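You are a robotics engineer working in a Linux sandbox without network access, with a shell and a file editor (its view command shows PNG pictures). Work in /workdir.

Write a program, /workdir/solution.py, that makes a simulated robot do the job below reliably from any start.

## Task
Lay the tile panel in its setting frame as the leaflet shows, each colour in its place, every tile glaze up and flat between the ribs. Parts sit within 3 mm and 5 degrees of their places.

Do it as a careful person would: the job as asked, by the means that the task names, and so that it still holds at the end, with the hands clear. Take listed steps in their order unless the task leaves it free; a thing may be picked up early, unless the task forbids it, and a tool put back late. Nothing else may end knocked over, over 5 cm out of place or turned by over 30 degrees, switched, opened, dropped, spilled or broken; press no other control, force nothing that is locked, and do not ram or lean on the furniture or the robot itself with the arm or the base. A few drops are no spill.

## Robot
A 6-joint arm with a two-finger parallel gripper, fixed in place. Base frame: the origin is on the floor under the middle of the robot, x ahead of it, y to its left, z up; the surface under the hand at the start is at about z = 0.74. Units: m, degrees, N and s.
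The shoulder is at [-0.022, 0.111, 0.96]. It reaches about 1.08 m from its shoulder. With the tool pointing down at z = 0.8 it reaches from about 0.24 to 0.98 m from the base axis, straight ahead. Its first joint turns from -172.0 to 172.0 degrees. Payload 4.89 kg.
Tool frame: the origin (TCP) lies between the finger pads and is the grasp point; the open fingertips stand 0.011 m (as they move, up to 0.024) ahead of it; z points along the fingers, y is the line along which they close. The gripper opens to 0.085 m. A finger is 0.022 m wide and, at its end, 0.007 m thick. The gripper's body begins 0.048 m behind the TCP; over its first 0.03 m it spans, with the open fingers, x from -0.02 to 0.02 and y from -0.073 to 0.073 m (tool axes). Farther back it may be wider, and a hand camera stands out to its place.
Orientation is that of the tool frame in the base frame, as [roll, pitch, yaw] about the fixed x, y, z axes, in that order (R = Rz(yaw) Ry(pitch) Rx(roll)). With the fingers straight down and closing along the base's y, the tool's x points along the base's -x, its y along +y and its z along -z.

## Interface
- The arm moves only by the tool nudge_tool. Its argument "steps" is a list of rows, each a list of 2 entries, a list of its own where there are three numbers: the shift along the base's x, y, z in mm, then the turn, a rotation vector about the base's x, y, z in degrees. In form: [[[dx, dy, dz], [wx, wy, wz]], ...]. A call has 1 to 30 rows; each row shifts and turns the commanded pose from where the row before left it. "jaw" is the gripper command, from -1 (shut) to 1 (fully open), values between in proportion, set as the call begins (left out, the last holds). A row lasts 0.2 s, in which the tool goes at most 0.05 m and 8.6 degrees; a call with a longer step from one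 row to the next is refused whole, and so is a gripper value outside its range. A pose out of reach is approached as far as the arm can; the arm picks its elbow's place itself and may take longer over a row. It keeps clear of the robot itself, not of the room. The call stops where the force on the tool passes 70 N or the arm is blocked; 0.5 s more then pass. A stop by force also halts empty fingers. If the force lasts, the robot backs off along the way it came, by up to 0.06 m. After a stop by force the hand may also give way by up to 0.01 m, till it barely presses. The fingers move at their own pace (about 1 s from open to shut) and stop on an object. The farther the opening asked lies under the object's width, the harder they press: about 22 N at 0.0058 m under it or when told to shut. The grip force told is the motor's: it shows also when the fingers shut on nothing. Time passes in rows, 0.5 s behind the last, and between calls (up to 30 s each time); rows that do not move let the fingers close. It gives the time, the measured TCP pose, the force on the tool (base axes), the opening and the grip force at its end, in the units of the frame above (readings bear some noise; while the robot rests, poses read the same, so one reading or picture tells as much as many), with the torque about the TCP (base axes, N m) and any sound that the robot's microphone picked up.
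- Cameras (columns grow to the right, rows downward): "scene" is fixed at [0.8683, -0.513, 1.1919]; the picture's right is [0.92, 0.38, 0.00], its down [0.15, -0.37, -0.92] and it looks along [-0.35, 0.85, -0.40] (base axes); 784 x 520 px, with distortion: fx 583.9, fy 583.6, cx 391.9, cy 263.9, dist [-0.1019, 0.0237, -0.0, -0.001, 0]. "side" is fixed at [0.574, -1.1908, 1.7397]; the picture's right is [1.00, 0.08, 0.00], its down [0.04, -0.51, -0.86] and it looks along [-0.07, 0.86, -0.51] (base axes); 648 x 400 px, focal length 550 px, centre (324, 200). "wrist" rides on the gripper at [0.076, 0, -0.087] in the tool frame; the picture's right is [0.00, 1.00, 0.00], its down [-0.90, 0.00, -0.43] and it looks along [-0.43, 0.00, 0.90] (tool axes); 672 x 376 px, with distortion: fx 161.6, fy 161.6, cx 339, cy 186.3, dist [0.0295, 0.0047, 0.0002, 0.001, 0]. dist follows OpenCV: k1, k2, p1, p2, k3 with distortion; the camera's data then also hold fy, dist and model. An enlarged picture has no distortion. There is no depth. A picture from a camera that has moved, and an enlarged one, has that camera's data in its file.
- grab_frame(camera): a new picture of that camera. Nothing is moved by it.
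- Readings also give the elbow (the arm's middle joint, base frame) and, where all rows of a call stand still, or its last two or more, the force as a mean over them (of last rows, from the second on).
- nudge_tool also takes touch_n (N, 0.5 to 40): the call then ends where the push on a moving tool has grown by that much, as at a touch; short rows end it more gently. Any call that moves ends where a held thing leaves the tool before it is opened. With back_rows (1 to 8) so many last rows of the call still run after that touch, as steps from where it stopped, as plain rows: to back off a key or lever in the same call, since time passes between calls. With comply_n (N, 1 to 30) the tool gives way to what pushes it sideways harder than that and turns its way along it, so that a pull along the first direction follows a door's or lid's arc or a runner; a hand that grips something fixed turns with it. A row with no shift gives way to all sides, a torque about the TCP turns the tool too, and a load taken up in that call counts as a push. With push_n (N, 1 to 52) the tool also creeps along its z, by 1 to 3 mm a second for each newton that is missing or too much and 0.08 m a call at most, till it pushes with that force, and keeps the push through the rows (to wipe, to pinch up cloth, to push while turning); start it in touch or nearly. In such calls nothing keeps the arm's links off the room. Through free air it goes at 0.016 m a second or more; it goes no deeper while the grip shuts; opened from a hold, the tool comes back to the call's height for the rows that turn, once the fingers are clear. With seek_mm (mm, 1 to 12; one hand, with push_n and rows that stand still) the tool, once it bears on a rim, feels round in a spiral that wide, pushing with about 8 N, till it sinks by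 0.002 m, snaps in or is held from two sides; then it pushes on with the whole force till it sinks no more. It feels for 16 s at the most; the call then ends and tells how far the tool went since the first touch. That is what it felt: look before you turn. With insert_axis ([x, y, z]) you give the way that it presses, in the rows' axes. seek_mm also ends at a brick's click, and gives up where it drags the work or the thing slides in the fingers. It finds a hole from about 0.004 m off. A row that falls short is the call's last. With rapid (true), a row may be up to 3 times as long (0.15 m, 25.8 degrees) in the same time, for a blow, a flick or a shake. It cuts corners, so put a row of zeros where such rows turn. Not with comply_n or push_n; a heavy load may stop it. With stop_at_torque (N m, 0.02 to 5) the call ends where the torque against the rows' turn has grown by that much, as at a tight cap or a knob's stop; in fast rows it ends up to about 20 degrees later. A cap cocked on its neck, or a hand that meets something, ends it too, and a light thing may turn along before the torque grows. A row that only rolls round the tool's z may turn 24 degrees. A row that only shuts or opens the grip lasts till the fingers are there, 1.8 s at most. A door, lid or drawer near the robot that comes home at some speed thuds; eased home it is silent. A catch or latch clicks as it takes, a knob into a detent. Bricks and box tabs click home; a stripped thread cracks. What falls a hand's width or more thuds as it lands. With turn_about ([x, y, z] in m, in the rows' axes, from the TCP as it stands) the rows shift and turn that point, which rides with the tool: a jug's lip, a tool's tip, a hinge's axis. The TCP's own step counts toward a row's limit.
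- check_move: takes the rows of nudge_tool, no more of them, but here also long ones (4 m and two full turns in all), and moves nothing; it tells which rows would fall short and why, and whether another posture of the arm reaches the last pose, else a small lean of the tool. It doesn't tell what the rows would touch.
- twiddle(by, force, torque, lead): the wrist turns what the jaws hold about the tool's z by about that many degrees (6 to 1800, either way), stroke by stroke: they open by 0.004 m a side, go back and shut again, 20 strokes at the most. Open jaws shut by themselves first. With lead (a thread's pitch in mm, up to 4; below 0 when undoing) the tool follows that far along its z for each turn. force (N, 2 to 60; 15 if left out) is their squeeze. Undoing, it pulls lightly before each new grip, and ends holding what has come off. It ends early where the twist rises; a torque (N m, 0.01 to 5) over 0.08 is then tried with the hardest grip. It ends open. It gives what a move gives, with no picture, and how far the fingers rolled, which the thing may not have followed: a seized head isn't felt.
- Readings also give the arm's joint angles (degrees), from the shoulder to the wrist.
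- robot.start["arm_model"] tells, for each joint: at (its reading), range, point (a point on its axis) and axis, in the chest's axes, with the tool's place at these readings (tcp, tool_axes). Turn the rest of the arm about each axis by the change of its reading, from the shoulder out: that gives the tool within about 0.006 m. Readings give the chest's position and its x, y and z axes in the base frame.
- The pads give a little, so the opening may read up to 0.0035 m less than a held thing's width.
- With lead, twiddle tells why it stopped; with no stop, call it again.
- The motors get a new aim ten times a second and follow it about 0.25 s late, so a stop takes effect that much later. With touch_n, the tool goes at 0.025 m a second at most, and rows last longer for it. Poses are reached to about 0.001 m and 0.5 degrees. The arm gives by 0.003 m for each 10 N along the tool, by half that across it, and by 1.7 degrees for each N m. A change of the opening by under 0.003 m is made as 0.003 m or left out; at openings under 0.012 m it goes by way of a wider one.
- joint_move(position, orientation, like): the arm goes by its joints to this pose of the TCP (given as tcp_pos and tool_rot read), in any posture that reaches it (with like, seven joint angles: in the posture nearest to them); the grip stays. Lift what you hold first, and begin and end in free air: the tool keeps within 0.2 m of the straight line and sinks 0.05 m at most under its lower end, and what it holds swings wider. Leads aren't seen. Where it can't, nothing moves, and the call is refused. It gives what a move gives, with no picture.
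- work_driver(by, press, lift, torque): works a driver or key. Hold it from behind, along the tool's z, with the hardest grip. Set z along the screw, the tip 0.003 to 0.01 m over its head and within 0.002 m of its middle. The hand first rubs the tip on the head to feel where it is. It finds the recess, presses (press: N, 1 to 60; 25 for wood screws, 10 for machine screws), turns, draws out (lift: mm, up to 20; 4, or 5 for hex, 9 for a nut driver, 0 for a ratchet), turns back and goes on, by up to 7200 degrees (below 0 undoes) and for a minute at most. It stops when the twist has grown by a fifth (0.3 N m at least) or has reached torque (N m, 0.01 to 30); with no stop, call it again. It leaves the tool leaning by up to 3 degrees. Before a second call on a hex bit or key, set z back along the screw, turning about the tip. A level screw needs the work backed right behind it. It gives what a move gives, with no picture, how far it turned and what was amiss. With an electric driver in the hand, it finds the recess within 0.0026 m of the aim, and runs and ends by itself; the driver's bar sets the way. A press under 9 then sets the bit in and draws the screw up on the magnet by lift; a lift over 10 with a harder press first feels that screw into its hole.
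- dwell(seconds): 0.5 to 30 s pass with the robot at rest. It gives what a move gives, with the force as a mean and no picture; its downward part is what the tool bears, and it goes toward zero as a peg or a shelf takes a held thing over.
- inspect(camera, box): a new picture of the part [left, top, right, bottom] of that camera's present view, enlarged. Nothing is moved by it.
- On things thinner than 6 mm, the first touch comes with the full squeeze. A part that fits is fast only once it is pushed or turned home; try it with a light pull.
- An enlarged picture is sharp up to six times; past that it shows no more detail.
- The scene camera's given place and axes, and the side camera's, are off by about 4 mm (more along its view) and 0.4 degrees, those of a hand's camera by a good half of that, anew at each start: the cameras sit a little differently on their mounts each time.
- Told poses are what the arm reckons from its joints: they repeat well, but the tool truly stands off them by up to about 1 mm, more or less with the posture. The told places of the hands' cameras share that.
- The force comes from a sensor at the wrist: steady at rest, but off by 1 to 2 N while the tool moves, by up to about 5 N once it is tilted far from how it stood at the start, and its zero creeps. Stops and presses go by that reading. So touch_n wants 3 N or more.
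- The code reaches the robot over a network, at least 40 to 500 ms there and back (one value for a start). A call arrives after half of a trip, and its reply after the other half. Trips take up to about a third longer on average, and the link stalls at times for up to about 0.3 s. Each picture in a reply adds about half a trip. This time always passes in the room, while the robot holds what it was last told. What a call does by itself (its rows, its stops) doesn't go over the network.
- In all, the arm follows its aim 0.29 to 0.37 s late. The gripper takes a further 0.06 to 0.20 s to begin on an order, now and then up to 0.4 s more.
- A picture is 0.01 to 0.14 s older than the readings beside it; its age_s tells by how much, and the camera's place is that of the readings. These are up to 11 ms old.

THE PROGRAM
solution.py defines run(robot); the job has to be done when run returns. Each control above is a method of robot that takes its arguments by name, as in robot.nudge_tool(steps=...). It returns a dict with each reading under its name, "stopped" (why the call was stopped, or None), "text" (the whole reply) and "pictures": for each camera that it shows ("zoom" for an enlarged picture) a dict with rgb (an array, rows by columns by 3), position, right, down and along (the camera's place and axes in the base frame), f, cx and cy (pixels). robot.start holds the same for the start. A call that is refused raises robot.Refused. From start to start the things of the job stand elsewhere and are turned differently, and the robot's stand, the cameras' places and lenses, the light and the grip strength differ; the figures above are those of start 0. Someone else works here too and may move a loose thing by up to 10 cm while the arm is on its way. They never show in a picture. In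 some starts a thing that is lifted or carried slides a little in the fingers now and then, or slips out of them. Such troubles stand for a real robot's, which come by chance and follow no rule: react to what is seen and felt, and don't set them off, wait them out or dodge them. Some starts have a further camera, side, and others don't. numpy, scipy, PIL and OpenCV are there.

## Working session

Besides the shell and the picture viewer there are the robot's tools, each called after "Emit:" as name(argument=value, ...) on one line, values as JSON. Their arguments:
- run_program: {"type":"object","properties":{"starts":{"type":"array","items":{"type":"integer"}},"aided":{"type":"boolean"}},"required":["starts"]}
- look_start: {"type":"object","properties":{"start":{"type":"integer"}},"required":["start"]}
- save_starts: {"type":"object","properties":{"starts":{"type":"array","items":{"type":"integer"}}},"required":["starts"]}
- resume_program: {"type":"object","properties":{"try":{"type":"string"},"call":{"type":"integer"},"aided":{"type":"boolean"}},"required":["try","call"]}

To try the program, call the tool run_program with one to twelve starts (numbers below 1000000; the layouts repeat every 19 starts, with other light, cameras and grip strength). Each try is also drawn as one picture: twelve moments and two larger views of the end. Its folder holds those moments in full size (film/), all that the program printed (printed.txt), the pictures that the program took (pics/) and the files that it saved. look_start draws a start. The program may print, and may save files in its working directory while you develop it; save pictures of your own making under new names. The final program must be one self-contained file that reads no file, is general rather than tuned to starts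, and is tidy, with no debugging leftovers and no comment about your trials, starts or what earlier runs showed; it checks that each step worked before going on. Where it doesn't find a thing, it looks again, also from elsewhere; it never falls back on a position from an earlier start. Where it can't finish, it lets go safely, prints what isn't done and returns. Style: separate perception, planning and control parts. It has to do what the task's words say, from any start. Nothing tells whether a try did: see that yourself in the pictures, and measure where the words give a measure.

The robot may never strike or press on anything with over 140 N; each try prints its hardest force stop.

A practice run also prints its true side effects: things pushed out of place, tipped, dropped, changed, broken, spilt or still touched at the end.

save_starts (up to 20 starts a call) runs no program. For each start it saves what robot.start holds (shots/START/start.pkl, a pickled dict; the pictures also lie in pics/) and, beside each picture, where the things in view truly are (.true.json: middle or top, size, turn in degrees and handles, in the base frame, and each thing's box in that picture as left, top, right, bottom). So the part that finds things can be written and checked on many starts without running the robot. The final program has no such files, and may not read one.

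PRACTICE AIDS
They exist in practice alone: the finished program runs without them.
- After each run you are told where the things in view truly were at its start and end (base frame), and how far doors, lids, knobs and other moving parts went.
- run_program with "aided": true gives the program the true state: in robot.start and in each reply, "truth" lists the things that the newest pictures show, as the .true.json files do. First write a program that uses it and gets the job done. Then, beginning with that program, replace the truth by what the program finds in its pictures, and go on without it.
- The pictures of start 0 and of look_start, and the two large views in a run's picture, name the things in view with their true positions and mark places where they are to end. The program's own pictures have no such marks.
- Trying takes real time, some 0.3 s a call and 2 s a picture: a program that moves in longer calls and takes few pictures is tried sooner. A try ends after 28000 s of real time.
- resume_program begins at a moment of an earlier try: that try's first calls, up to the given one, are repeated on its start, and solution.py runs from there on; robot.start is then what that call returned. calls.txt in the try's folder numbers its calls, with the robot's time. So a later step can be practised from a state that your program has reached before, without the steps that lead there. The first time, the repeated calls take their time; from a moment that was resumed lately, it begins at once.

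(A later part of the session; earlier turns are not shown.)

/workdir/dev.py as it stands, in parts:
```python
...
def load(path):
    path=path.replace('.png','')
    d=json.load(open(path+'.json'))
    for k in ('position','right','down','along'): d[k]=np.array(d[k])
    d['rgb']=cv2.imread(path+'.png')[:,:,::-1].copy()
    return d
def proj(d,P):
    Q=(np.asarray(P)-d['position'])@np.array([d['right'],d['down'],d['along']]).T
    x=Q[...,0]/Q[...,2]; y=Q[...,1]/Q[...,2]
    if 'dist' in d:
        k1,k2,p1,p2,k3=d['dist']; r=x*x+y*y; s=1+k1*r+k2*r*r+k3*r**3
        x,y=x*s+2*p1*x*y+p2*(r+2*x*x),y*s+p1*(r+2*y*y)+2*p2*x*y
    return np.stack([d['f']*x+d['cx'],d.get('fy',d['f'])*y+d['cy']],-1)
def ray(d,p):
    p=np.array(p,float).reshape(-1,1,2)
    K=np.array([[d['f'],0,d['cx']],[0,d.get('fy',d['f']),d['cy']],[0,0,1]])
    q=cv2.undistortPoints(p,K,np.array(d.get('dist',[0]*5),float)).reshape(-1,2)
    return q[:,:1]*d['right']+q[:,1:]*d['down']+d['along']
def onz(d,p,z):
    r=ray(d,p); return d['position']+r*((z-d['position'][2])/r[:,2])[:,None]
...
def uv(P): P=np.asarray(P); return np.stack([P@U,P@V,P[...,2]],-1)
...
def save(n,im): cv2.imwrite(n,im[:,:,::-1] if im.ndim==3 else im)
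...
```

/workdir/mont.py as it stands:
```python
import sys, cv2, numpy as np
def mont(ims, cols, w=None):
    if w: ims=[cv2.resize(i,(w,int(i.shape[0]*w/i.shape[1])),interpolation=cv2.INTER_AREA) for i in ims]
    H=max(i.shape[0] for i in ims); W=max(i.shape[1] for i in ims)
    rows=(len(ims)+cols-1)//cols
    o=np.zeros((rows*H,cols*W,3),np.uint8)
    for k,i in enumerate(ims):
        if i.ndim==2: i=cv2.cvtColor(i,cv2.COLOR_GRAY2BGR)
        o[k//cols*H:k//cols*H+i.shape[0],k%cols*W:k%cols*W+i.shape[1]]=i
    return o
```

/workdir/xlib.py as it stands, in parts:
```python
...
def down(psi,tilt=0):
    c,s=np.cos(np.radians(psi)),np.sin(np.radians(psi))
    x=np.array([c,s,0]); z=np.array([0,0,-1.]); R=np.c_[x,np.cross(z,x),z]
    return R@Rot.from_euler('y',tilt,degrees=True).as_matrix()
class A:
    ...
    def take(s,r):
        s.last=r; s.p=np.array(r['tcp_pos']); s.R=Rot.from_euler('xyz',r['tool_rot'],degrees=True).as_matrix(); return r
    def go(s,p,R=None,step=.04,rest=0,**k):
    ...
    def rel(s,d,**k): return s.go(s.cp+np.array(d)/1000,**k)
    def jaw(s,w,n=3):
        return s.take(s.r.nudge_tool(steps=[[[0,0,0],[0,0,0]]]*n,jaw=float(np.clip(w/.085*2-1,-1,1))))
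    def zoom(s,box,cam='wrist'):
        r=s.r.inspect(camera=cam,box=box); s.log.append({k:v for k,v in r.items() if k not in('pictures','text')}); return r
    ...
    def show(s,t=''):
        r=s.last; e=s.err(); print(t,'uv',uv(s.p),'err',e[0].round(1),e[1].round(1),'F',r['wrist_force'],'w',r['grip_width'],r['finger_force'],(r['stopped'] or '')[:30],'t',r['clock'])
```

View /workdir/v/a.png

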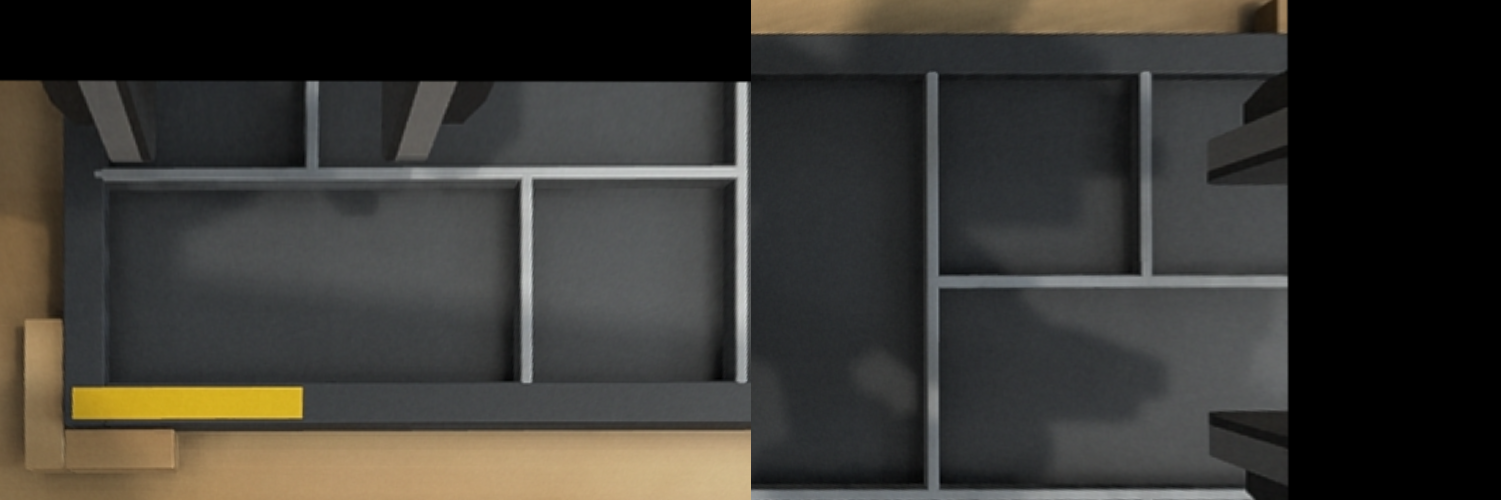

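```bash
cd /workdir; cat > cal1.py <<'E'
from dev import *
from scipy.spatial.transform import Rotation as Rot
from scipy.optimize import least_squares
from scipy.ndimage import map_coordinates, gaussian_filter1d
CELLS=[(0,0,2,1),(1,1,2,1),(2,2,2,1),(3,3,2,1),(0,1,1,2),(0,3,1,1),(1,2,1,2),(2,3,1,1),(2,0,1,1),(3,0,1,2),(4,1,1,2),(5,2,1,2),(6,3,1,1),(7,3,1,1),(4,0,2,1),(5,1,2,1),(6,2,2,1),(6,0,1,1),(7,0,1,2)]
G=np.zeros((8,4),int)
for k,(i,j,w,h) in enumerate(CELLS): G[i:i+w,j:j+h]=k
S=[];N=[]
for t in (.2,.35,.5,.65,.8):
  for i in range(8):
    for j in range(4):
        if i<7 and G[i,j]!=G[i+1,j]: S.append((i+1-4,j+t-2,0));N.append((1,0,0))
        if j<3 and G[i,j]!=G[i,j+1]: S.append((i+t-4,j+1-2,0));N.append((0,1,0))
S=np.array(S);N=np.array(N,float)
fs=sorted(glob.glob('runs/004_start0/pics/*zoom.png'))[:18]
D=[load(f) for f in fs]
for d in D: d['g']=d['rgb'].astype('f4').mean(2); d['R']=np.array([d['right'],d['down'],d['along']]).T
def model(x,d,S,e=np.zeros(3)):
    Rf=Rot.from_rotvec(x[3:6]).as_matrix()@np.array([U,V,Z]).T
    Rf=Rf@Rot.from_rotvec([0,0,e[2]]).as_matrix()
    P=(S*[x[12],x[13],1]+[e[0],e[1],0])@Rf.T+x[:3]
    R=d['R']@Rot.from_rotvec(x[9:12]).as_matrix(); c=d['position']+d['R']@x[6:9]
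    Q=(P-c)@R
    return Q[:,:2]/Q[:,2:]*d['f']*x[14]+[d['cx'],d['cy']]
x=np.r_[.104*U+.601*V+.7568*Z,np.zeros(9),.0425,.0425,1]
def measure(x,d,rng):
    p=model(x,d,S); pn=model(x,d,S+N*.001/.042)-p; T=np.cross(N,[0,0,1]); pt=model(x,d,S+T*.001/.042)-p
    s=np.arange(-rng-3,rng+3.01,.1)
    prof=0
    for t in (-2,-1,0,1,2):
        q=p[:,None]+s[None,:,None]*pn[:,None]+t*pt[:,None]
        prof=prof+map_coordinates(d['g'],[q[...,1],q[...,0]],order=1,cval=np.nan)/5
    g=gaussian_filter1d(prof,2,order=1,axis=1)
    w=12
    sc=np.minimum(g[:,:-2*w],-g[:,2*w:]); ok=np.isfinite(sc).all(1); sc=np.nan_to_num(sc)
    k=sc.argmax(1)+w; out=[]
    for i in np.nonzero(ok&(sc.max(1)>1.5))[0]:
        a=max(k[i]-w-5,0); b=k[i]+w-5
        ga=np.maximum(g[i,a:a+11],0)**2; gb=np.maximum(-g[i,b:b+11],0)**2
        ea=(ga*s[a:a+11]).sum()/ga.sum(); eb=(gb*s[b:b+11]).sum()/gb.sum()
        t=pt[i]/np.linalg.norm(pt[i]); n=np.array([-t[1],t[0]]); n=n/(n@pn[i])
        out.append((i,*(p[i]+pn[i]*(ea+eb)/2),*n,eb-ea))
    return np.array(out)
def res(x,M): return [((model(x,d,S[m[:,0].astype(int)])-m[:,1:3])*m[:,3:5]).sum(1) for d,m in zip(D,M)]
for free in (False,True):
  for rng in (8,3,1.5,1):
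    M=[measure(x,d,rng) for d in D]
    r=least_squares(lambda x:np.r_[np.concatenate(res(x,M)),(x[2]-.7568)*1e5,(x[14]-1)*(1 if free else 1e6)],x,loss='soft_l1',f_scale=.2,x_scale=1e-3); x=r.x
  print('frame',uv(x[:3]),np.degrees(x[3:6]),'cam',x[6:9]*1000,np.degrees(x[9:12]),'pitch',x[12:14]*1000,x[14],'width',np.median(np.concatenate([m[:,5] for m in M])))
  for d,m in zip(D,M):
    f=lambda e:((model(x,d,S[m[:,0].astype(int)],e)-m[:,1:3])*m[:,3:5]).sum(1)
    r=least_squares(f,np.zeros(3),loss='soft_l1',f_scale=.1,x_scale=1e-3)
    c=S[m[:,0].astype(int)].mean(0)*.042
    print(uv(d['position']),len(m),(r.x[:2]+r.x[2]*np.array([-c[1],c[0]]))*1000,np.degrees(r.x[2]).round(3),np.median(abs(r.fun)).round(3))
E
python3 cal1.py
```

```text
frame [0.1029 0.6019 0.7568] [ 0.0566 -0.0042  0.0018] cam [-0.5081 -0.1985  3.3191] [0.1303 0.3079 0.2329] pitch [41.9917 41.974 ] 1.0000000000024671 width 2.2783634131452843
[-0.0313  0.4839  0.8858] 29 [ 0.1083 -0.0192] 0.001 0.015
[-0.0309  0.5638  0.8856] 67 [ 0.0246 -0.1135] -0.044 0.016
[0.1029 0.4834 0.8863] 54 [-0.0937  0.1739] -0.0 0.015
[0.1024 0.5638 0.8858] 113 [ 0.1994 -0.0006] 0.012 0.031
[0.2385 0.4837 0.8861] 29 [-0.1309  0.1055] -0.063 0.029
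[0.2389 0.5639 0.8857] 66 [ 0.2674 -0.1358] -0.024 0.023
[-0.1073  0.5594  0.8863] 24 [-0.0815 -0.2943] -0.022 0.025
[-0.1071  0.6394  0.8859] 22 [-0.102  0.069] -0.085 0.04
[0.0272 0.5592 0.8859] 75 [0.1517 0.2089] -0.028 0.024
[0.0269 0.6397 0.8856] 74 [-0.0416  0.0083] -0.049 0.036
[0.1636 0.5596 0.8865] 73 [-0.1798 -0.0121] -0.009 0.026
[0.1629 0.6399 0.8861] 76 [0.0091 0.0982] -0.016 0.028
[0.0445 0.5586 0.886 ] 71 [-0.062  -0.0223] 0.011 0.02
[0.045  0.639  0.8854] 73 [-0.0544  0.0544] 0.018 0.037
[0.1783 0.558  0.886 ] 69 [-0.037  -0.0886] 0.005 0.04
[0.1778 0.6389 0.8853] 71 [-0.0626 -0.1232] -0.018 0.032
[0.3144 0.5582 0.8862] 22 [-0.1295  0.1163] 0.04 0.046
[0.3137 0.639  0.8855] 23 [ 0.2163 -0.0159] 0.033 0.017
frame [0.1029 0.6019 0.7568] [ 0.057  -0.0046  0.0018] cam [-0.5082 -0.2072  3.289 ] [0.1265 0.3078 0.2329] pitch [41.9916 41.9735] 1.0002394760520763 width 2.2783632838453327
[-0.0313  0.4839  0.8858] 29 [ 0.1073 -0.0187] 0.001 0.015
[-0.0309  0.5638  0.8856] 67 [ 0.024  -0.1137] -0.044 0.016
[0.1029 0.4834 0.8863] 54 [-0.0934  0.1744] -0.0 0.016
[0.1024 0.5638 0.8858] 113 [ 0.1994 -0.0006] 0.012 0.031
[0.2385 0.4837 0.8861] 29 [-0.1302  0.106 ] -0.063 0.029
[0.2389 0.5639 0.8857] 66 [ 0.2684 -0.1356] -0.024 0.023
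[-0.1073  0.5594  0.8863] 24 [-0.0814 -0.2953] -0.022 0.025
[-0.1071  0.6394  0.8859] 22 [-0.1003  0.0688] -0.088 0.03
[0.0272 0.5592 0.8859] 75 [0.1515 0.2082] -0.028 0.024
[0.0269 0.6397 0.8856] 74 [-0.0412  0.0088] -0.048 0.036
[0.1636 0.5596 0.8865] 73 [-0.1799 -0.0129] -0.01 0.027
[0.1629 0.6399 0.8861] 76 [0.0085 0.0985] -0.015 0.028
[0.0445 0.5586 0.886 ] 71 [-0.0619 -0.0232] 0.013 0.018
[0.045  0.639  0.8854] 73 [-0.0541  0.0552] 0.017 0.037
[0.1783 0.558  0.886 ] 69 [-0.0369 -0.089 ] 0.005 0.039
[0.1778 0.6389 0.8853] 71 [-0.0628 -0.1225] -0.019 0.033
[0.3144 0.5582 0.8862] 22 [-0.1298  0.1153] 0.04 0.046
[0.3137 0.639  0.8855] 23 [ 0.2158 -0.015 ] 0.033 0.018
```

```bash
cd /workdir
cat >> xlib.py <<'E'
def land(a,p,R,tol=.0003,tries=6):
    bias=np.zeros(3)
    for i in range(tries):
        o=P(.0015,.0015,.002); d=p+bias-a.cp; w=Rot.from_matrix(R@a.cR.T).as_rotvec(degrees=True)
        a.take(a.r.nudge_tool(steps=[[((d+o)*1000).tolist(),(w+[0,0,.8]).tolist()],[[0,0,0],[0,0,0]],[(-o*1000).tolist(),[0,0,-.8]],[[0,0,0],[0,0,0]]])); a.cp=p+bias; a.cR=R
        e=a.p-p
        if np.hypot(*e[:2])<tol and abs(e[2])<.0005: break
        bias-=.6*e
    return i+1
E
cat > solution.py <<'E'
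import sys; sys.path.insert(0,'/workdir')
from xlib import *
def run(robot):
    a=A(robot); a.jaw(.05)
    a.go(P(.0,.56,.85),down(225))
    F=np.array([.1029,.6019]); zb=.7719
    tests=[((-.122,.547),(3,0,1,2),3.0,(0,0)),((-.188,.547),(4,1,1,2),3.0,(.8,0)),((-.254,.547),(5,2,1,2),2.2,(1.4,0)),((-.188,.658),(1,2,1,2),4.0,(0,1.3)),((-.254,.657),(7,0,1,2),3.5,(2.0,0))]
    for (tu,tv),(i,j,w,h),g,off in tests:
        a.go(P(tu-.001,tv,.80),down(225),jaw=.05/.085*2-1)
        a.go(P(tu-.001,tv,zb+.011-g/1000+.004),touch_n=4); land(a,P(tu-.001,tv,zb+.011-g/1000),down(225),tol=.0006); a.show('at'); z0=a.p[2]
        a.jaw(.03); a.show('grip')
        a.go(P(tu,tv,.805),step=.015); a.show('lift'); a.zoom([264,150,414,234])
        c=F+np.array([i+w/2-4,j+h/2-2])*.042+np.array(off)/1000
        a.go(P(*c,.805)); a.show('over')
        n=land(a,P(*c,z0+.0105),down(225)); a.show(f'land {n}'); a.zoom([244,140,434,246])
        a.go(P(*c,zb+.0165),step=.001,touch_n=4); a.show('down')
        a.jaw(.045); a.show('open'); a.zoom([244,140,434,246])
        a.rel([0,0,25])
    a.go(P(.104,.66,.86)); a.zoom([150,30,530,240])
    a.go(P(.25,.64,.81)); a.zoom([240,60,440,172])
    pickle.dump(a.log,open('log.pkl','wb'))
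E
```

```text
(no output)
```

Emit:
run_program(starts=[0])

```text
start 0: the program ran to its end; ended at 127 s after 93 calls; force stops 0; side effects: none; picture: runs/006_start0/film.png
truly, at the start (base frame, m): green long tile middle [0.365, 0.549, 0.754], turned -142.0 degrees; grey long tile middle [0.254, 0.52, 0.754], turned 45.0 degrees; white square tile middle [0.368, 0.688, 0.754], turned 45.0 degrees; green long tile middle [0.713, 0.06, 0.754], turned 45.0 degrees; grey long tile middle [0.76, 0.014, 0.754], turned 45.0 degrees; white square tile middle [0.789, 0.267, 0.754], turned 45.0 degrees; green long tile middle [0.207, 0.566, 0.754], turned 45.0 degrees; grey square tile middle [0.889, 0.161, 0.754], turned 136.0 degrees; white long tile middle [0.16, 0.613, 0.754], turned 45.0 degrees; green long tile middle [0.62, 0.154, 0.754], turned 45.0 degrees; grey long tile middle [0.745, 0.185, 0.754], turned 45.0 degrees; white long tile middle [0.791, 0.138, 0.754], turned 45.0 degrees; grey long tile middle [0.332, 0.598, 0.754], turned 45.0 degrees; white long tile middle [0.3, 0.473, 0.754], turned 45.0 degrees; green square tile middle [0.835, 0.221, 0.754], turned 45.0 degrees; grey long tile middle [0.285, 0.644, 0.754], turned 45.0 degrees
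truly, at the end (base frame, m): green long tile middle [0.365, 0.549, 0.754], turned -142.0 degrees; grey long tile middle [0.514, 0.337, 0.759], turned 45.0 degrees; white square tile middle [0.368, 0.688, 0.754], turned 45.0 degrees; green long tile middle [0.713, 0.06, 0.754], turned 45.0 degrees; grey long tile middle [0.76, 0.014, 0.754], turned 45.0 degrees; white square tile middle [0.789, 0.267, 0.754], turned 45.0 degrees; green long tile middle [0.207, 0.567, 0.754], turned 45.0 degrees; grey square tile middle [0.889, 0.161, 0.754], turned 136.0 degrees; white long tile middle [0.16, 0.613, 0.754], turned 45.0 degrees; green long tile middle [0.62, 0.154, 0.754], turned 45.0 degrees; grey long tile middle [0.745, 0.185, 0.754], turned 45.0 degrees; white long tile middle [0.791, 0.138, 0.754], turned 45.0 degrees; grey long tile middle [0.455, 0.456, 0.759], turned 45.0 degrees; white long tile middle [0.455, 0.337, 0.759], turned 45.0 degrees; green square tile middle [0.835, 0.221, 0.754], turned 45.0 degrees; grey long tile middle [0.574, 0.219, 0.759], turned 46.0 degrees
v [0.1254 0.6017 0.7896] err [ 0.7 -0.2  1.2] [-0.1  0.1  0.1] F [-0.2, 0.1, -0.1] w 0.0384 17.5  t 47.7
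open uv [0.1255 0.6017 0.7882] err [ 0.8 -0.2 -0.2] [-0.1  0.1  0.1] F [-0.4, -0.1, 0.8] w 0.0449 0.0  t 49.2
at uv [-0.255   0.5467  0.7806] err [0.8 0.6 0.7] [-0.1  0.1  0.2] F [-0.2, -0.2, 0.3] w 0.0497 0.2  t 58.9
grip uv [-0.2548  0.5469  0.7834] err [1.  0.8 3.5] [0.  0.  0.2] F [-0.4, -0.9, 7.1] w 0.0304 1.5  t 60.8
lift uv [-0.2536  0.5477  0.8058] err [0.4 0.7 0.8] [0.  0.  0.2] F [0.0, -0.3, 0.2] w 0.0297 0.1  t 61.9
over uv [0.1677 0.6442 0.8062] err [0.4 0.3 1.2] [-0.1  0.1  0.2] F [-0.1, 0.4, -0.3] w 0.0297 0.1  t 65.8
land 5 uv [0.1674 0.644  0.7911] err [0.9 0.1 0.8] [0.  0.  0.2] F [-0.2, 0.3, 0.2] w 0.0297 0.1  t 74.2
down uv [0.1685 0.6435 0.7891] err [ 1.2 -0.4  0.7] [0.  0.  0.2] F [-0.1, 0.3, 0.0] w 0.0297 0.0  t 75.7
open uv [0.1685 0.6435 0.7892] err [ 1.2 -0.4  0.8] [0.  0.  0.2] F [-0.4, 0.1, 0.2] w 0.0449 0.0  t 77.4
at uv [-0.1891  0.6576  0.7788] err [ 0.9 -0.5  0.8] [0.  0.  0.2] F [-0.1, 0.2, 0.2] w 0.0497 0.1  t 88.5
grip uv [-0.1889  0.6578  0.779 ] err [ 1.  -0.3  1. ] [0.  0.  0.2] F [-0.1, 0.0, 0.4] w 0.0384 21.4  t 90.8
lift uv [-0.1864  0.658   0.8053] err [1.6 0.  0.3] [0.  0.  0.2] F [-0.3, 0.6, -1.4] w 0.0384 21.4  t 91.9
over uv [-0.001   0.6456  0.8062] err [1.1 0.4 1.2] [0.  0.  0.2] F [0.0, 0.2, -0.4] w 0.0384 21.7  t 93.8
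land 2 uv [-0.002   0.6454  0.7893] err [0.7 0.2 0.5] [-0.1  0.1  0.2] F [0.0, 0.2, -0.3] w 0.0384 21.8  t 96.8
down uv [-0.0011  0.645   0.7893] err [ 1.  -0.2  0.9] [-0.1  0.1  0.2] F [-0.2, 0.3, -0.1] w 0.0384 21.7  t 97.9
open uv [-0.0011  0.645   0.7894] err [ 1.  -0.2  1. ] [-0.1  0.1  0.2] F [-0.3, 0.5, 0.4] w 0.0449 0.0  t 99.4
at uv [-0.2546  0.6574  0.7793] err [1.1 0.4 0.8] [0.  0.  0.1] F [0.1, 0.0, 0.5] w 0.0497 0.1  t 108.6
grip uv [-0.2545  0.6574  0.7795] err [1.2 0.4 1. ] [0.  0.  0.1] F [0.1, 0.1, 0.7] w 0.0384 17.7  t 110.3
lift uv [-0.2528  0.6563  0.8061] err [ 1.2 -0.7  1.1] [0.  0.  0.1] F [-0.4, 0.2, -1.0] w 0.0384 16.8  t 111.4
over uv [0.2527 0.5593 0.8058] err [ 0.8 -0.6  0.8] [-0.1 -0.   0.1] F [-0.7, 0.2, -0.7] w 0.0384 17.8  t 115.0
land 3 uv [0.2517 0.5598 0.7902] err [ 0.7 -0.3  0.9] [-0.1  0.1  0.2] F [0.0, 0.1, -0.5] w 0.0384 17.8  t 119.6
down uv [0.2526 0.5592 0.7892] err [ 0.7 -0.7  0.8] [-0.1  0.1  0.2] F [-0.1, 0.1, -0.4] w 0.0384 17.5  t 120.8
open uv [0.2525 0.5591 0.7893] err [ 0.6 -0.8  0.9] [-0.1  0.1  0.2] F [-0.5, 0.2, 0.1] w 0.0449 0.1  t 122.4
```

```bash
cd /workdir; head -22 runs/006_start0/printed.txt; python3 -c "
from dev import *
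fs=sorted(glob.glob('runs/006_start0/pics/*zoom.png')); print(len(fs))
cv2.imwrite('v/a.jpg',mont([cv2.imread(f) for f in fs],3,600))"
```

```text
at uv [-0.1229  0.5469  0.7803] err [ 0.1 -0.1  0.4] [0.  0.  0.1] F [-0.4, 0.4, 0.9] w 0.0504 0.1  t 7.9
grip uv [-0.1228  0.5468  0.7804] err [ 0.2 -0.2  0.5] [0.  0.  0.1] F [-0.2, 0.2, 0.7] w 0.0384 21.7  t 10.2
lift uv [-0.1213  0.5466  0.8053] err [ 0.7 -0.4  0.3] [0.  0.  0.1] F [-0.2, 0.1, -0.5] w 0.0384 21.1  t 11.3
over uv [0.0833 0.5597 0.8052] err [ 1.4 -0.2  0.2] [0.  0.  0.1] F [0.1, -0.3, -0.6] w 0.0384 21.2  t 13.4
land 6 uv [0.081  0.5601 0.7904] err [ 0.5  0.2 -0.1] [-0.1  0.1  0.1] F [-0.1, 0.4, -0.2] w 0.0384 21.8  t 22.4
down uv [0.0822 0.5597 0.7878] err [ 0.3 -0.2 -0.6] [-0.1  0.1  0.1] F [-0.1, 0.1, -0.1] w 0.0384 21.8  t 23.8
open uv [0.0824 0.5606 0.7883] err [ 0.5  0.7 -0.1] [-0.1  0.1  0.1] F [0.0, -0.1, 0.6] w 0.0449 0.0  t 25.4
at uv [-0.1885  0.5473  0.7801] err [0.5 0.3 0.2] [-0.1  0.1  0.1] F [-0.4, 0.4, 0.6] w 0.0497 0.0  t 31.6
grip uv [-0.1884  0.5474  0.7802] err [0.6 0.4 0.3] [-0.1  0.1  0.1] F [0.0, 0.1, 0.8] w 0.0384 17.3  t 33.3
lift uv [-0.1874  0.5466  0.8057] err [ 0.6 -0.4  0.7] [-0.1  0.1  0.1] F [-0.8, -0.3, -0.5] w 0.0384 17.6  t 34.4
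over uv [0.1253 0.6019 0.8052] err [ 0.6 -0.   0.2] [-0.1  0.1  0.1] F [-0.6, 0.0, 0.0] w 0.0384 17.8  t 37.8
land 5 uv [0.1246 0.602  0.7905] err [0.9 0.4 0.1] [-0.1  0.1  0.1] F [-0.2, 0.1, -0.1] w 0.0384 17.9  t 46.2
down uv [0.1254 0.6017 0.7896] err [ 0.7 -0.2  1.2] [-0.1  0.1  0.1] F [-0.2, 0.1, -0.1] w 0.0384 17.5  t 47.7
open uv [0.1255 0.6017 0.7882] err [ 0.8 -0.2 -0.2] [-0.1  0.1  0.1] F [-0.4, -0.1, 0.8] w 0.0449 0.0  t 49.2
at uv [-0.255   0.5467  0.7806] err [0.8 0.6 0.7] [-0.1  0.1  0.2] F [-0.2, -0.2, 0.3] w 0.0497 0.2  t 58.9
grip uv [-0.2548  0.5469  0.7834] err [1.  0.8 3.5] [0.  0.  0.2] F [-0.4, -0.9, 7.1] w 0.0304 1.5  t 60.8
lift uv [-0.2536  0.5477  0.8058] err [0.4 0.7 0.8] [0.  0.  0.2] F [0.0, -0.3, 0.2] w 0.0297 0.1  t 61.9
over uv [0.1677 0.6442 0.8062] err [0.4 0.3 1.2] [-0.1  0.1  0.2] F [-0.1, 0.4, -0.3] w 0.0297 0.1  t 65.8
land 5 uv [0.1674 0.644  0.7911] err [0.9 0.1 0.8] [0.  0.  0.2] F [-0.2, 0.3, 0.2] w 0.0297 0.1  t 74.2
down uv [0.1685 0.6435 0.7891] err [ 1.2 -0.4  0.7] [0.  0.  0.2] F [-0.1, 0.3, 0.0] w 0.0297 0.0  t 75.7
open uv [0.1685 0.6435 0.7892] err [ 1.2 -0.4  0.8] [0.  0.  0.2] F [-0.4, 0.1, 0.2] w 0.0449 0.0  t 77.4
at uv [-0.1891  0.6576  0.7788] err [ 0.9 -0.5  0.8] [0.  0.  0.2] F [-0.1, 0.2, 0.2] w 0.0497 0.1  t 88.5
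17
```

View /workdir/v/a.jpg

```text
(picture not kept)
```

```bash
cd /workdir
cat > reach.py <<'E'
from dev import *
from xlib import down
from scipy.spatial.transform import Rotation as Rot
from scipy.optimize import least_squares
st=pickle.load(open('shots/0/start.pkl','rb')); am=st['arm_model']
idx=[0,1,3,4,5,6]
def fk(q):
    p=np.array(am['tcp']); R=np.array(am['tool_axes']).T
    for k,i in reversed(list(enumerate(idx))):
        r=Rot.from_rotvec(np.radians(q[k]-am['at'][i])*np.array(am['axis'][i])/np.linalg.norm(am['axis'][i])).as_matrix()
        p=r@(p-am['point'][i])+am['point'][i]; R=r@R
    return p+[0,0,.96],R
lo=np.array([am['range'][i][0] for i in idx]); hi=np.array([am['range'][i][1] for i in idx]); lo[2]=10; lo[5]=-400; hi[5]=400
def ik(p,R):
    f=lambda q:np.r_[(fk(q)[0]-p)*1000,Rot.from_matrix(fk(q)[1]@R.T).as_rotvec()*1000]
    r=least_squares(f,[10,60,40,100,90,-20],bounds=(lo,hi)); return r.x,np.linalg.norm(r.fun)
if __name__=='__main__':
  for name,(u,v) in dict(s13=(.65,.897),s13b=(.591,.888),s13l=(.612,.807),s2=(.65,.847)).items():
    for psi in (135,150,165,180,195,210,225,240):
        for t in range(0,75,3):
            R=down(psi,-t); tip=u*U+v*V+.755*Z
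            q,e=ik(tip-R[:,2]*.018,R)
            if e<.3: break
        print(name,psi,t,q.round(0),round(e,1))
E
python3 reach.py
```

```text
s13 135 72 [ 13.  99.  10. 166. 143.  27.] 73.8
s13 150 72 [ 11. 100.  10. 176. 128.  15.] 35.6
s13 165 42 [  6.  88.  15. 143. 104.  16.] 0.0
s13 180 36 [  3.  86.  16. 138.  92.   2.] 0.0
s13 195 33 [  0.  88.  10. 130.  82. -12.] 0.1
s13 210 36 [ -2.  88.  11. 131.  72. -27.] 0.0
s13 225 45 [ -6.  90.  10. 133.  57. -41.] 0.1
s13 240 72 [-12.  98.  10. 152.  26. -43.] 37.5
s13b 135 72 [ 17.  99.  10. 164. 146.  30.] 41.5
s13b 150 33 [ 10.  85.  16. 127. 110.  35.] 0.0
s13b 165 24 [  7.  85.  12. 119.  99.  20.] 0.0
s13b 180 21 [  5.  85.  10. 116.  92.   5.] 0.0
s13b 195 21 [  3.  83.  13. 117.  86. -11.] 0.0
s13b 210 24 [  1.  81.  20. 122.  79. -26.] 0.0
s13b 225 27 [ -0.  82.  18. 119.  71. -42.] 0.0
s13b 240 33 [ -3.  86.  10. 113.  61. -59.] 0.0
s13l 135 12 [  3.  83.  10. 101.  99.  47.] 0.3
s13l 150 9 [  2.  82.  10. 100.  95.  31.] 0.0
s13l 165 9 [  1.  79.  17. 105.  92.  16.] 0.0
s13l 180 9 [  0.  78.  19. 107.  90.   0.] 0.0
s13l 195 9 [ -0.  78.  20. 106.  88. -15.] 0.0
s13l 210 9 [ -1.  79.  17. 104.  85. -31.] 0.0
s13l 225 9 [ -2.  82.  11.  99.  83. -46.] 0.0
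s13l 240 12 [ -3.  81.  12.  99.  79. -62.] 0.0
s2 135 72 [ 12. 100.  10. 169. 142.  26.] 31.8
s2 150 30 [  5.  84.  16. 125. 106.  31.] 0.0
s2 165 24 [  2.  83.  15. 121.  97.  16.] 0.0
s2 180 21 [  0.  84.  12. 117.  90.   0.] 0.0
s2 195 21 [ -1.  84.  13. 117.  84. -15.] 0.0
s2 210 24 [ -3.  82.  18. 120.  77. -31.] 0.0
s2 225 27 [ -5.  84.  13. 115.  70. -47.] 0.0
s2 240 39 [ -9.  86.  13. 116.  54. -63.] 0.0
```

```bash
cd /workdir
python3 -c "
from dev import *
offs={}
ref=None; ims=[]
for s in range(19):
    th=json.load(open(f'shots/{s}/pics/000_scene.true.json'))['things']
    c=uv(np.array([t['centre'] for t in th]))
    if ref is None: ref=c
    o=np.median(c-ref,0); offs[s]=o.round(3).tolist()
    d=load(f'shots/{s}/pics/000_scene')
    a,b=np.meshgrid(np.arange(-.13,.33,.0015),np.arange(.32,-.01,-.0015))
    P=(a+o[0])[...,None]*U+(.727+o[1]+b*.24)[...,None]*V+(.749+b*.97)[...,None]*Z
    p=proj(d,P).astype('f4'); ims.append(cv2.remap(d['rgb'],p[...,0],p[...,1],cv2.INTER_LINEAR))
save('v/a.jpg',mont(ims,5)); json.dump(offs,open('offs.json','w'))
# room corner: vertical line seen from many scene cameras
A=[];B=[]
for s,px in ((1,(313,300)),(9,(288,200)),(8,(340,300)),(2,(354,330)),(6,(310,380))):
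    d=load(f'shots/{s}/pics/000_scene'); r=uv(ray(d,px)[0]); p=uv(d['position'])-offs[s]; n=np.array([r[1],-r[0]]); A.append(n);B.append(n@p[:2])
print(np.linalg.lstsq(np.array(A),np.array(B))[0])
for s,px in ((1,(319,433)),(8,(342,363)),(2,(358,372)),(6,(320,452)),(9,(298,468))):
    d=load(f'shots/{s}/pics/000_scene'); print(uv(onz(d,px,0.06))-offs[s])
"
```

```text
[-0.5415  0.784 ]
[[-0.5597  0.7831  0.06  ]]
[[-0.562   0.8053  0.06  ]]
[[-0.5775  0.8072  0.06  ]]
[[-0.5535  0.8116  0.06  ]]
[[-0.5766  0.8075  0.06  ]]
```

View /workdir/v/a.jpg

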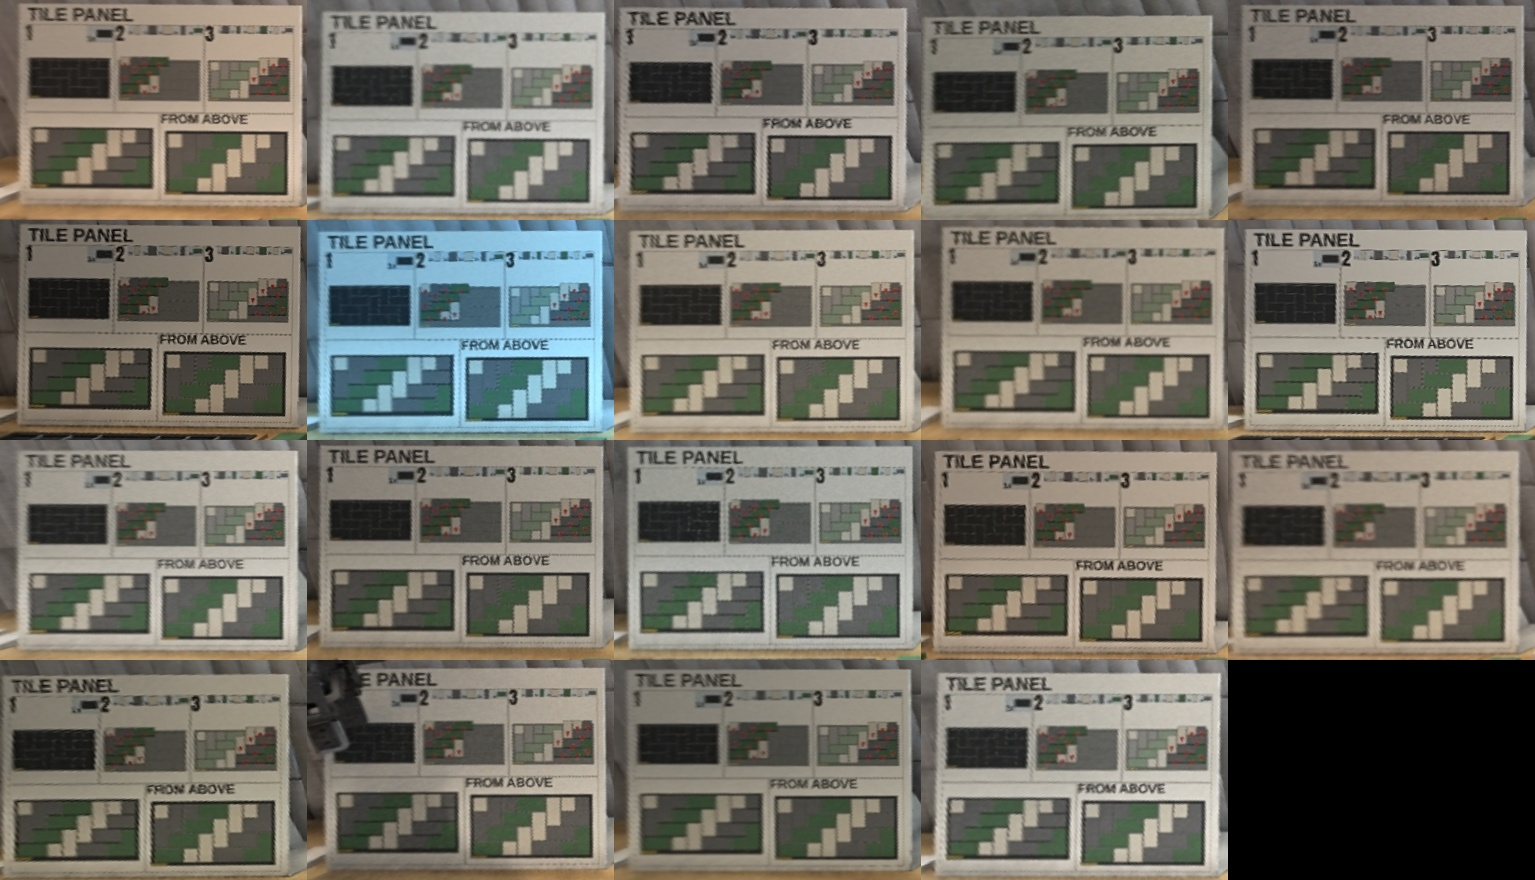

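```bash
cd /workdir; python3 -c "
from dev import *
offs=json.load(open('offs.json'))
fs=sorted(glob.glob('runs/003_start0/pics/*zoom.png'))
def wall(d,u0,u1,z0,z1,v,o=(0,0),res=.002):
    a,b=np.meshgrid(np.arange(u0,u1,res),np.arange(z1,z0,-res))
    P=(a+o[0])[...,None]*U+(v+o[1])*V+b[...,None]*Z
    p=proj(d,P).astype('f4'); g=np.log(cv2.remap(d['rgb'],p[...,0],p[...,1],cv2.INTER_LINEAR).astype('f4').mean(2)+5)
    return cv2.GaussianBlur(g,(0,0),1)-cv2.GaussianBlur(g,(0,0),5)
D={s:load(f'shots/{s}/pics/000_scene') for s in range(19)}
for (u0,u1,z0,z1) in ((-.5,-.25,.85,1.05),(-.2,.1,1.08,1.18),(.35,.6,.9,1.1)):
    sc=[]
    vs=np.arange(.78,.92,.004)
    for v in vs:
        W=[wall(D[s],u0,u1,z0,z1,v,offs[str(s)]) for s in (1,2,4,5,8,9,10,12,13,14,18)]
        W=np.array([w.ravel()/w.std() for w in W]); sc.append((W.mean(0)**2).mean())
    print(u0,u1,vs[np.argmax(sc)],np.max(sc).round(2),np.median(sc).round(2))
print(uv(ray(D[1],(500,72))[0]), uv(D[1]['position'])-offs['1'])
r=uv(ray(D[1],(500,80))[0]); p=uv(D[1]['position'])-offs['1']; print(p+r*(.85-p[1])/r[1])
"
```

```text
-0.5 -0.25 0.8760000000000001 0.21 0.15
-0.2 0.1 0.8520000000000001 0.31 0.16
0.35 0.6 0.8440000000000001 0.3 0.16
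[-0.7087  0.7868  0.0204] [ 1.1169 -0.2375  1.2164]
[0.1381 0.85   1.2275]
```

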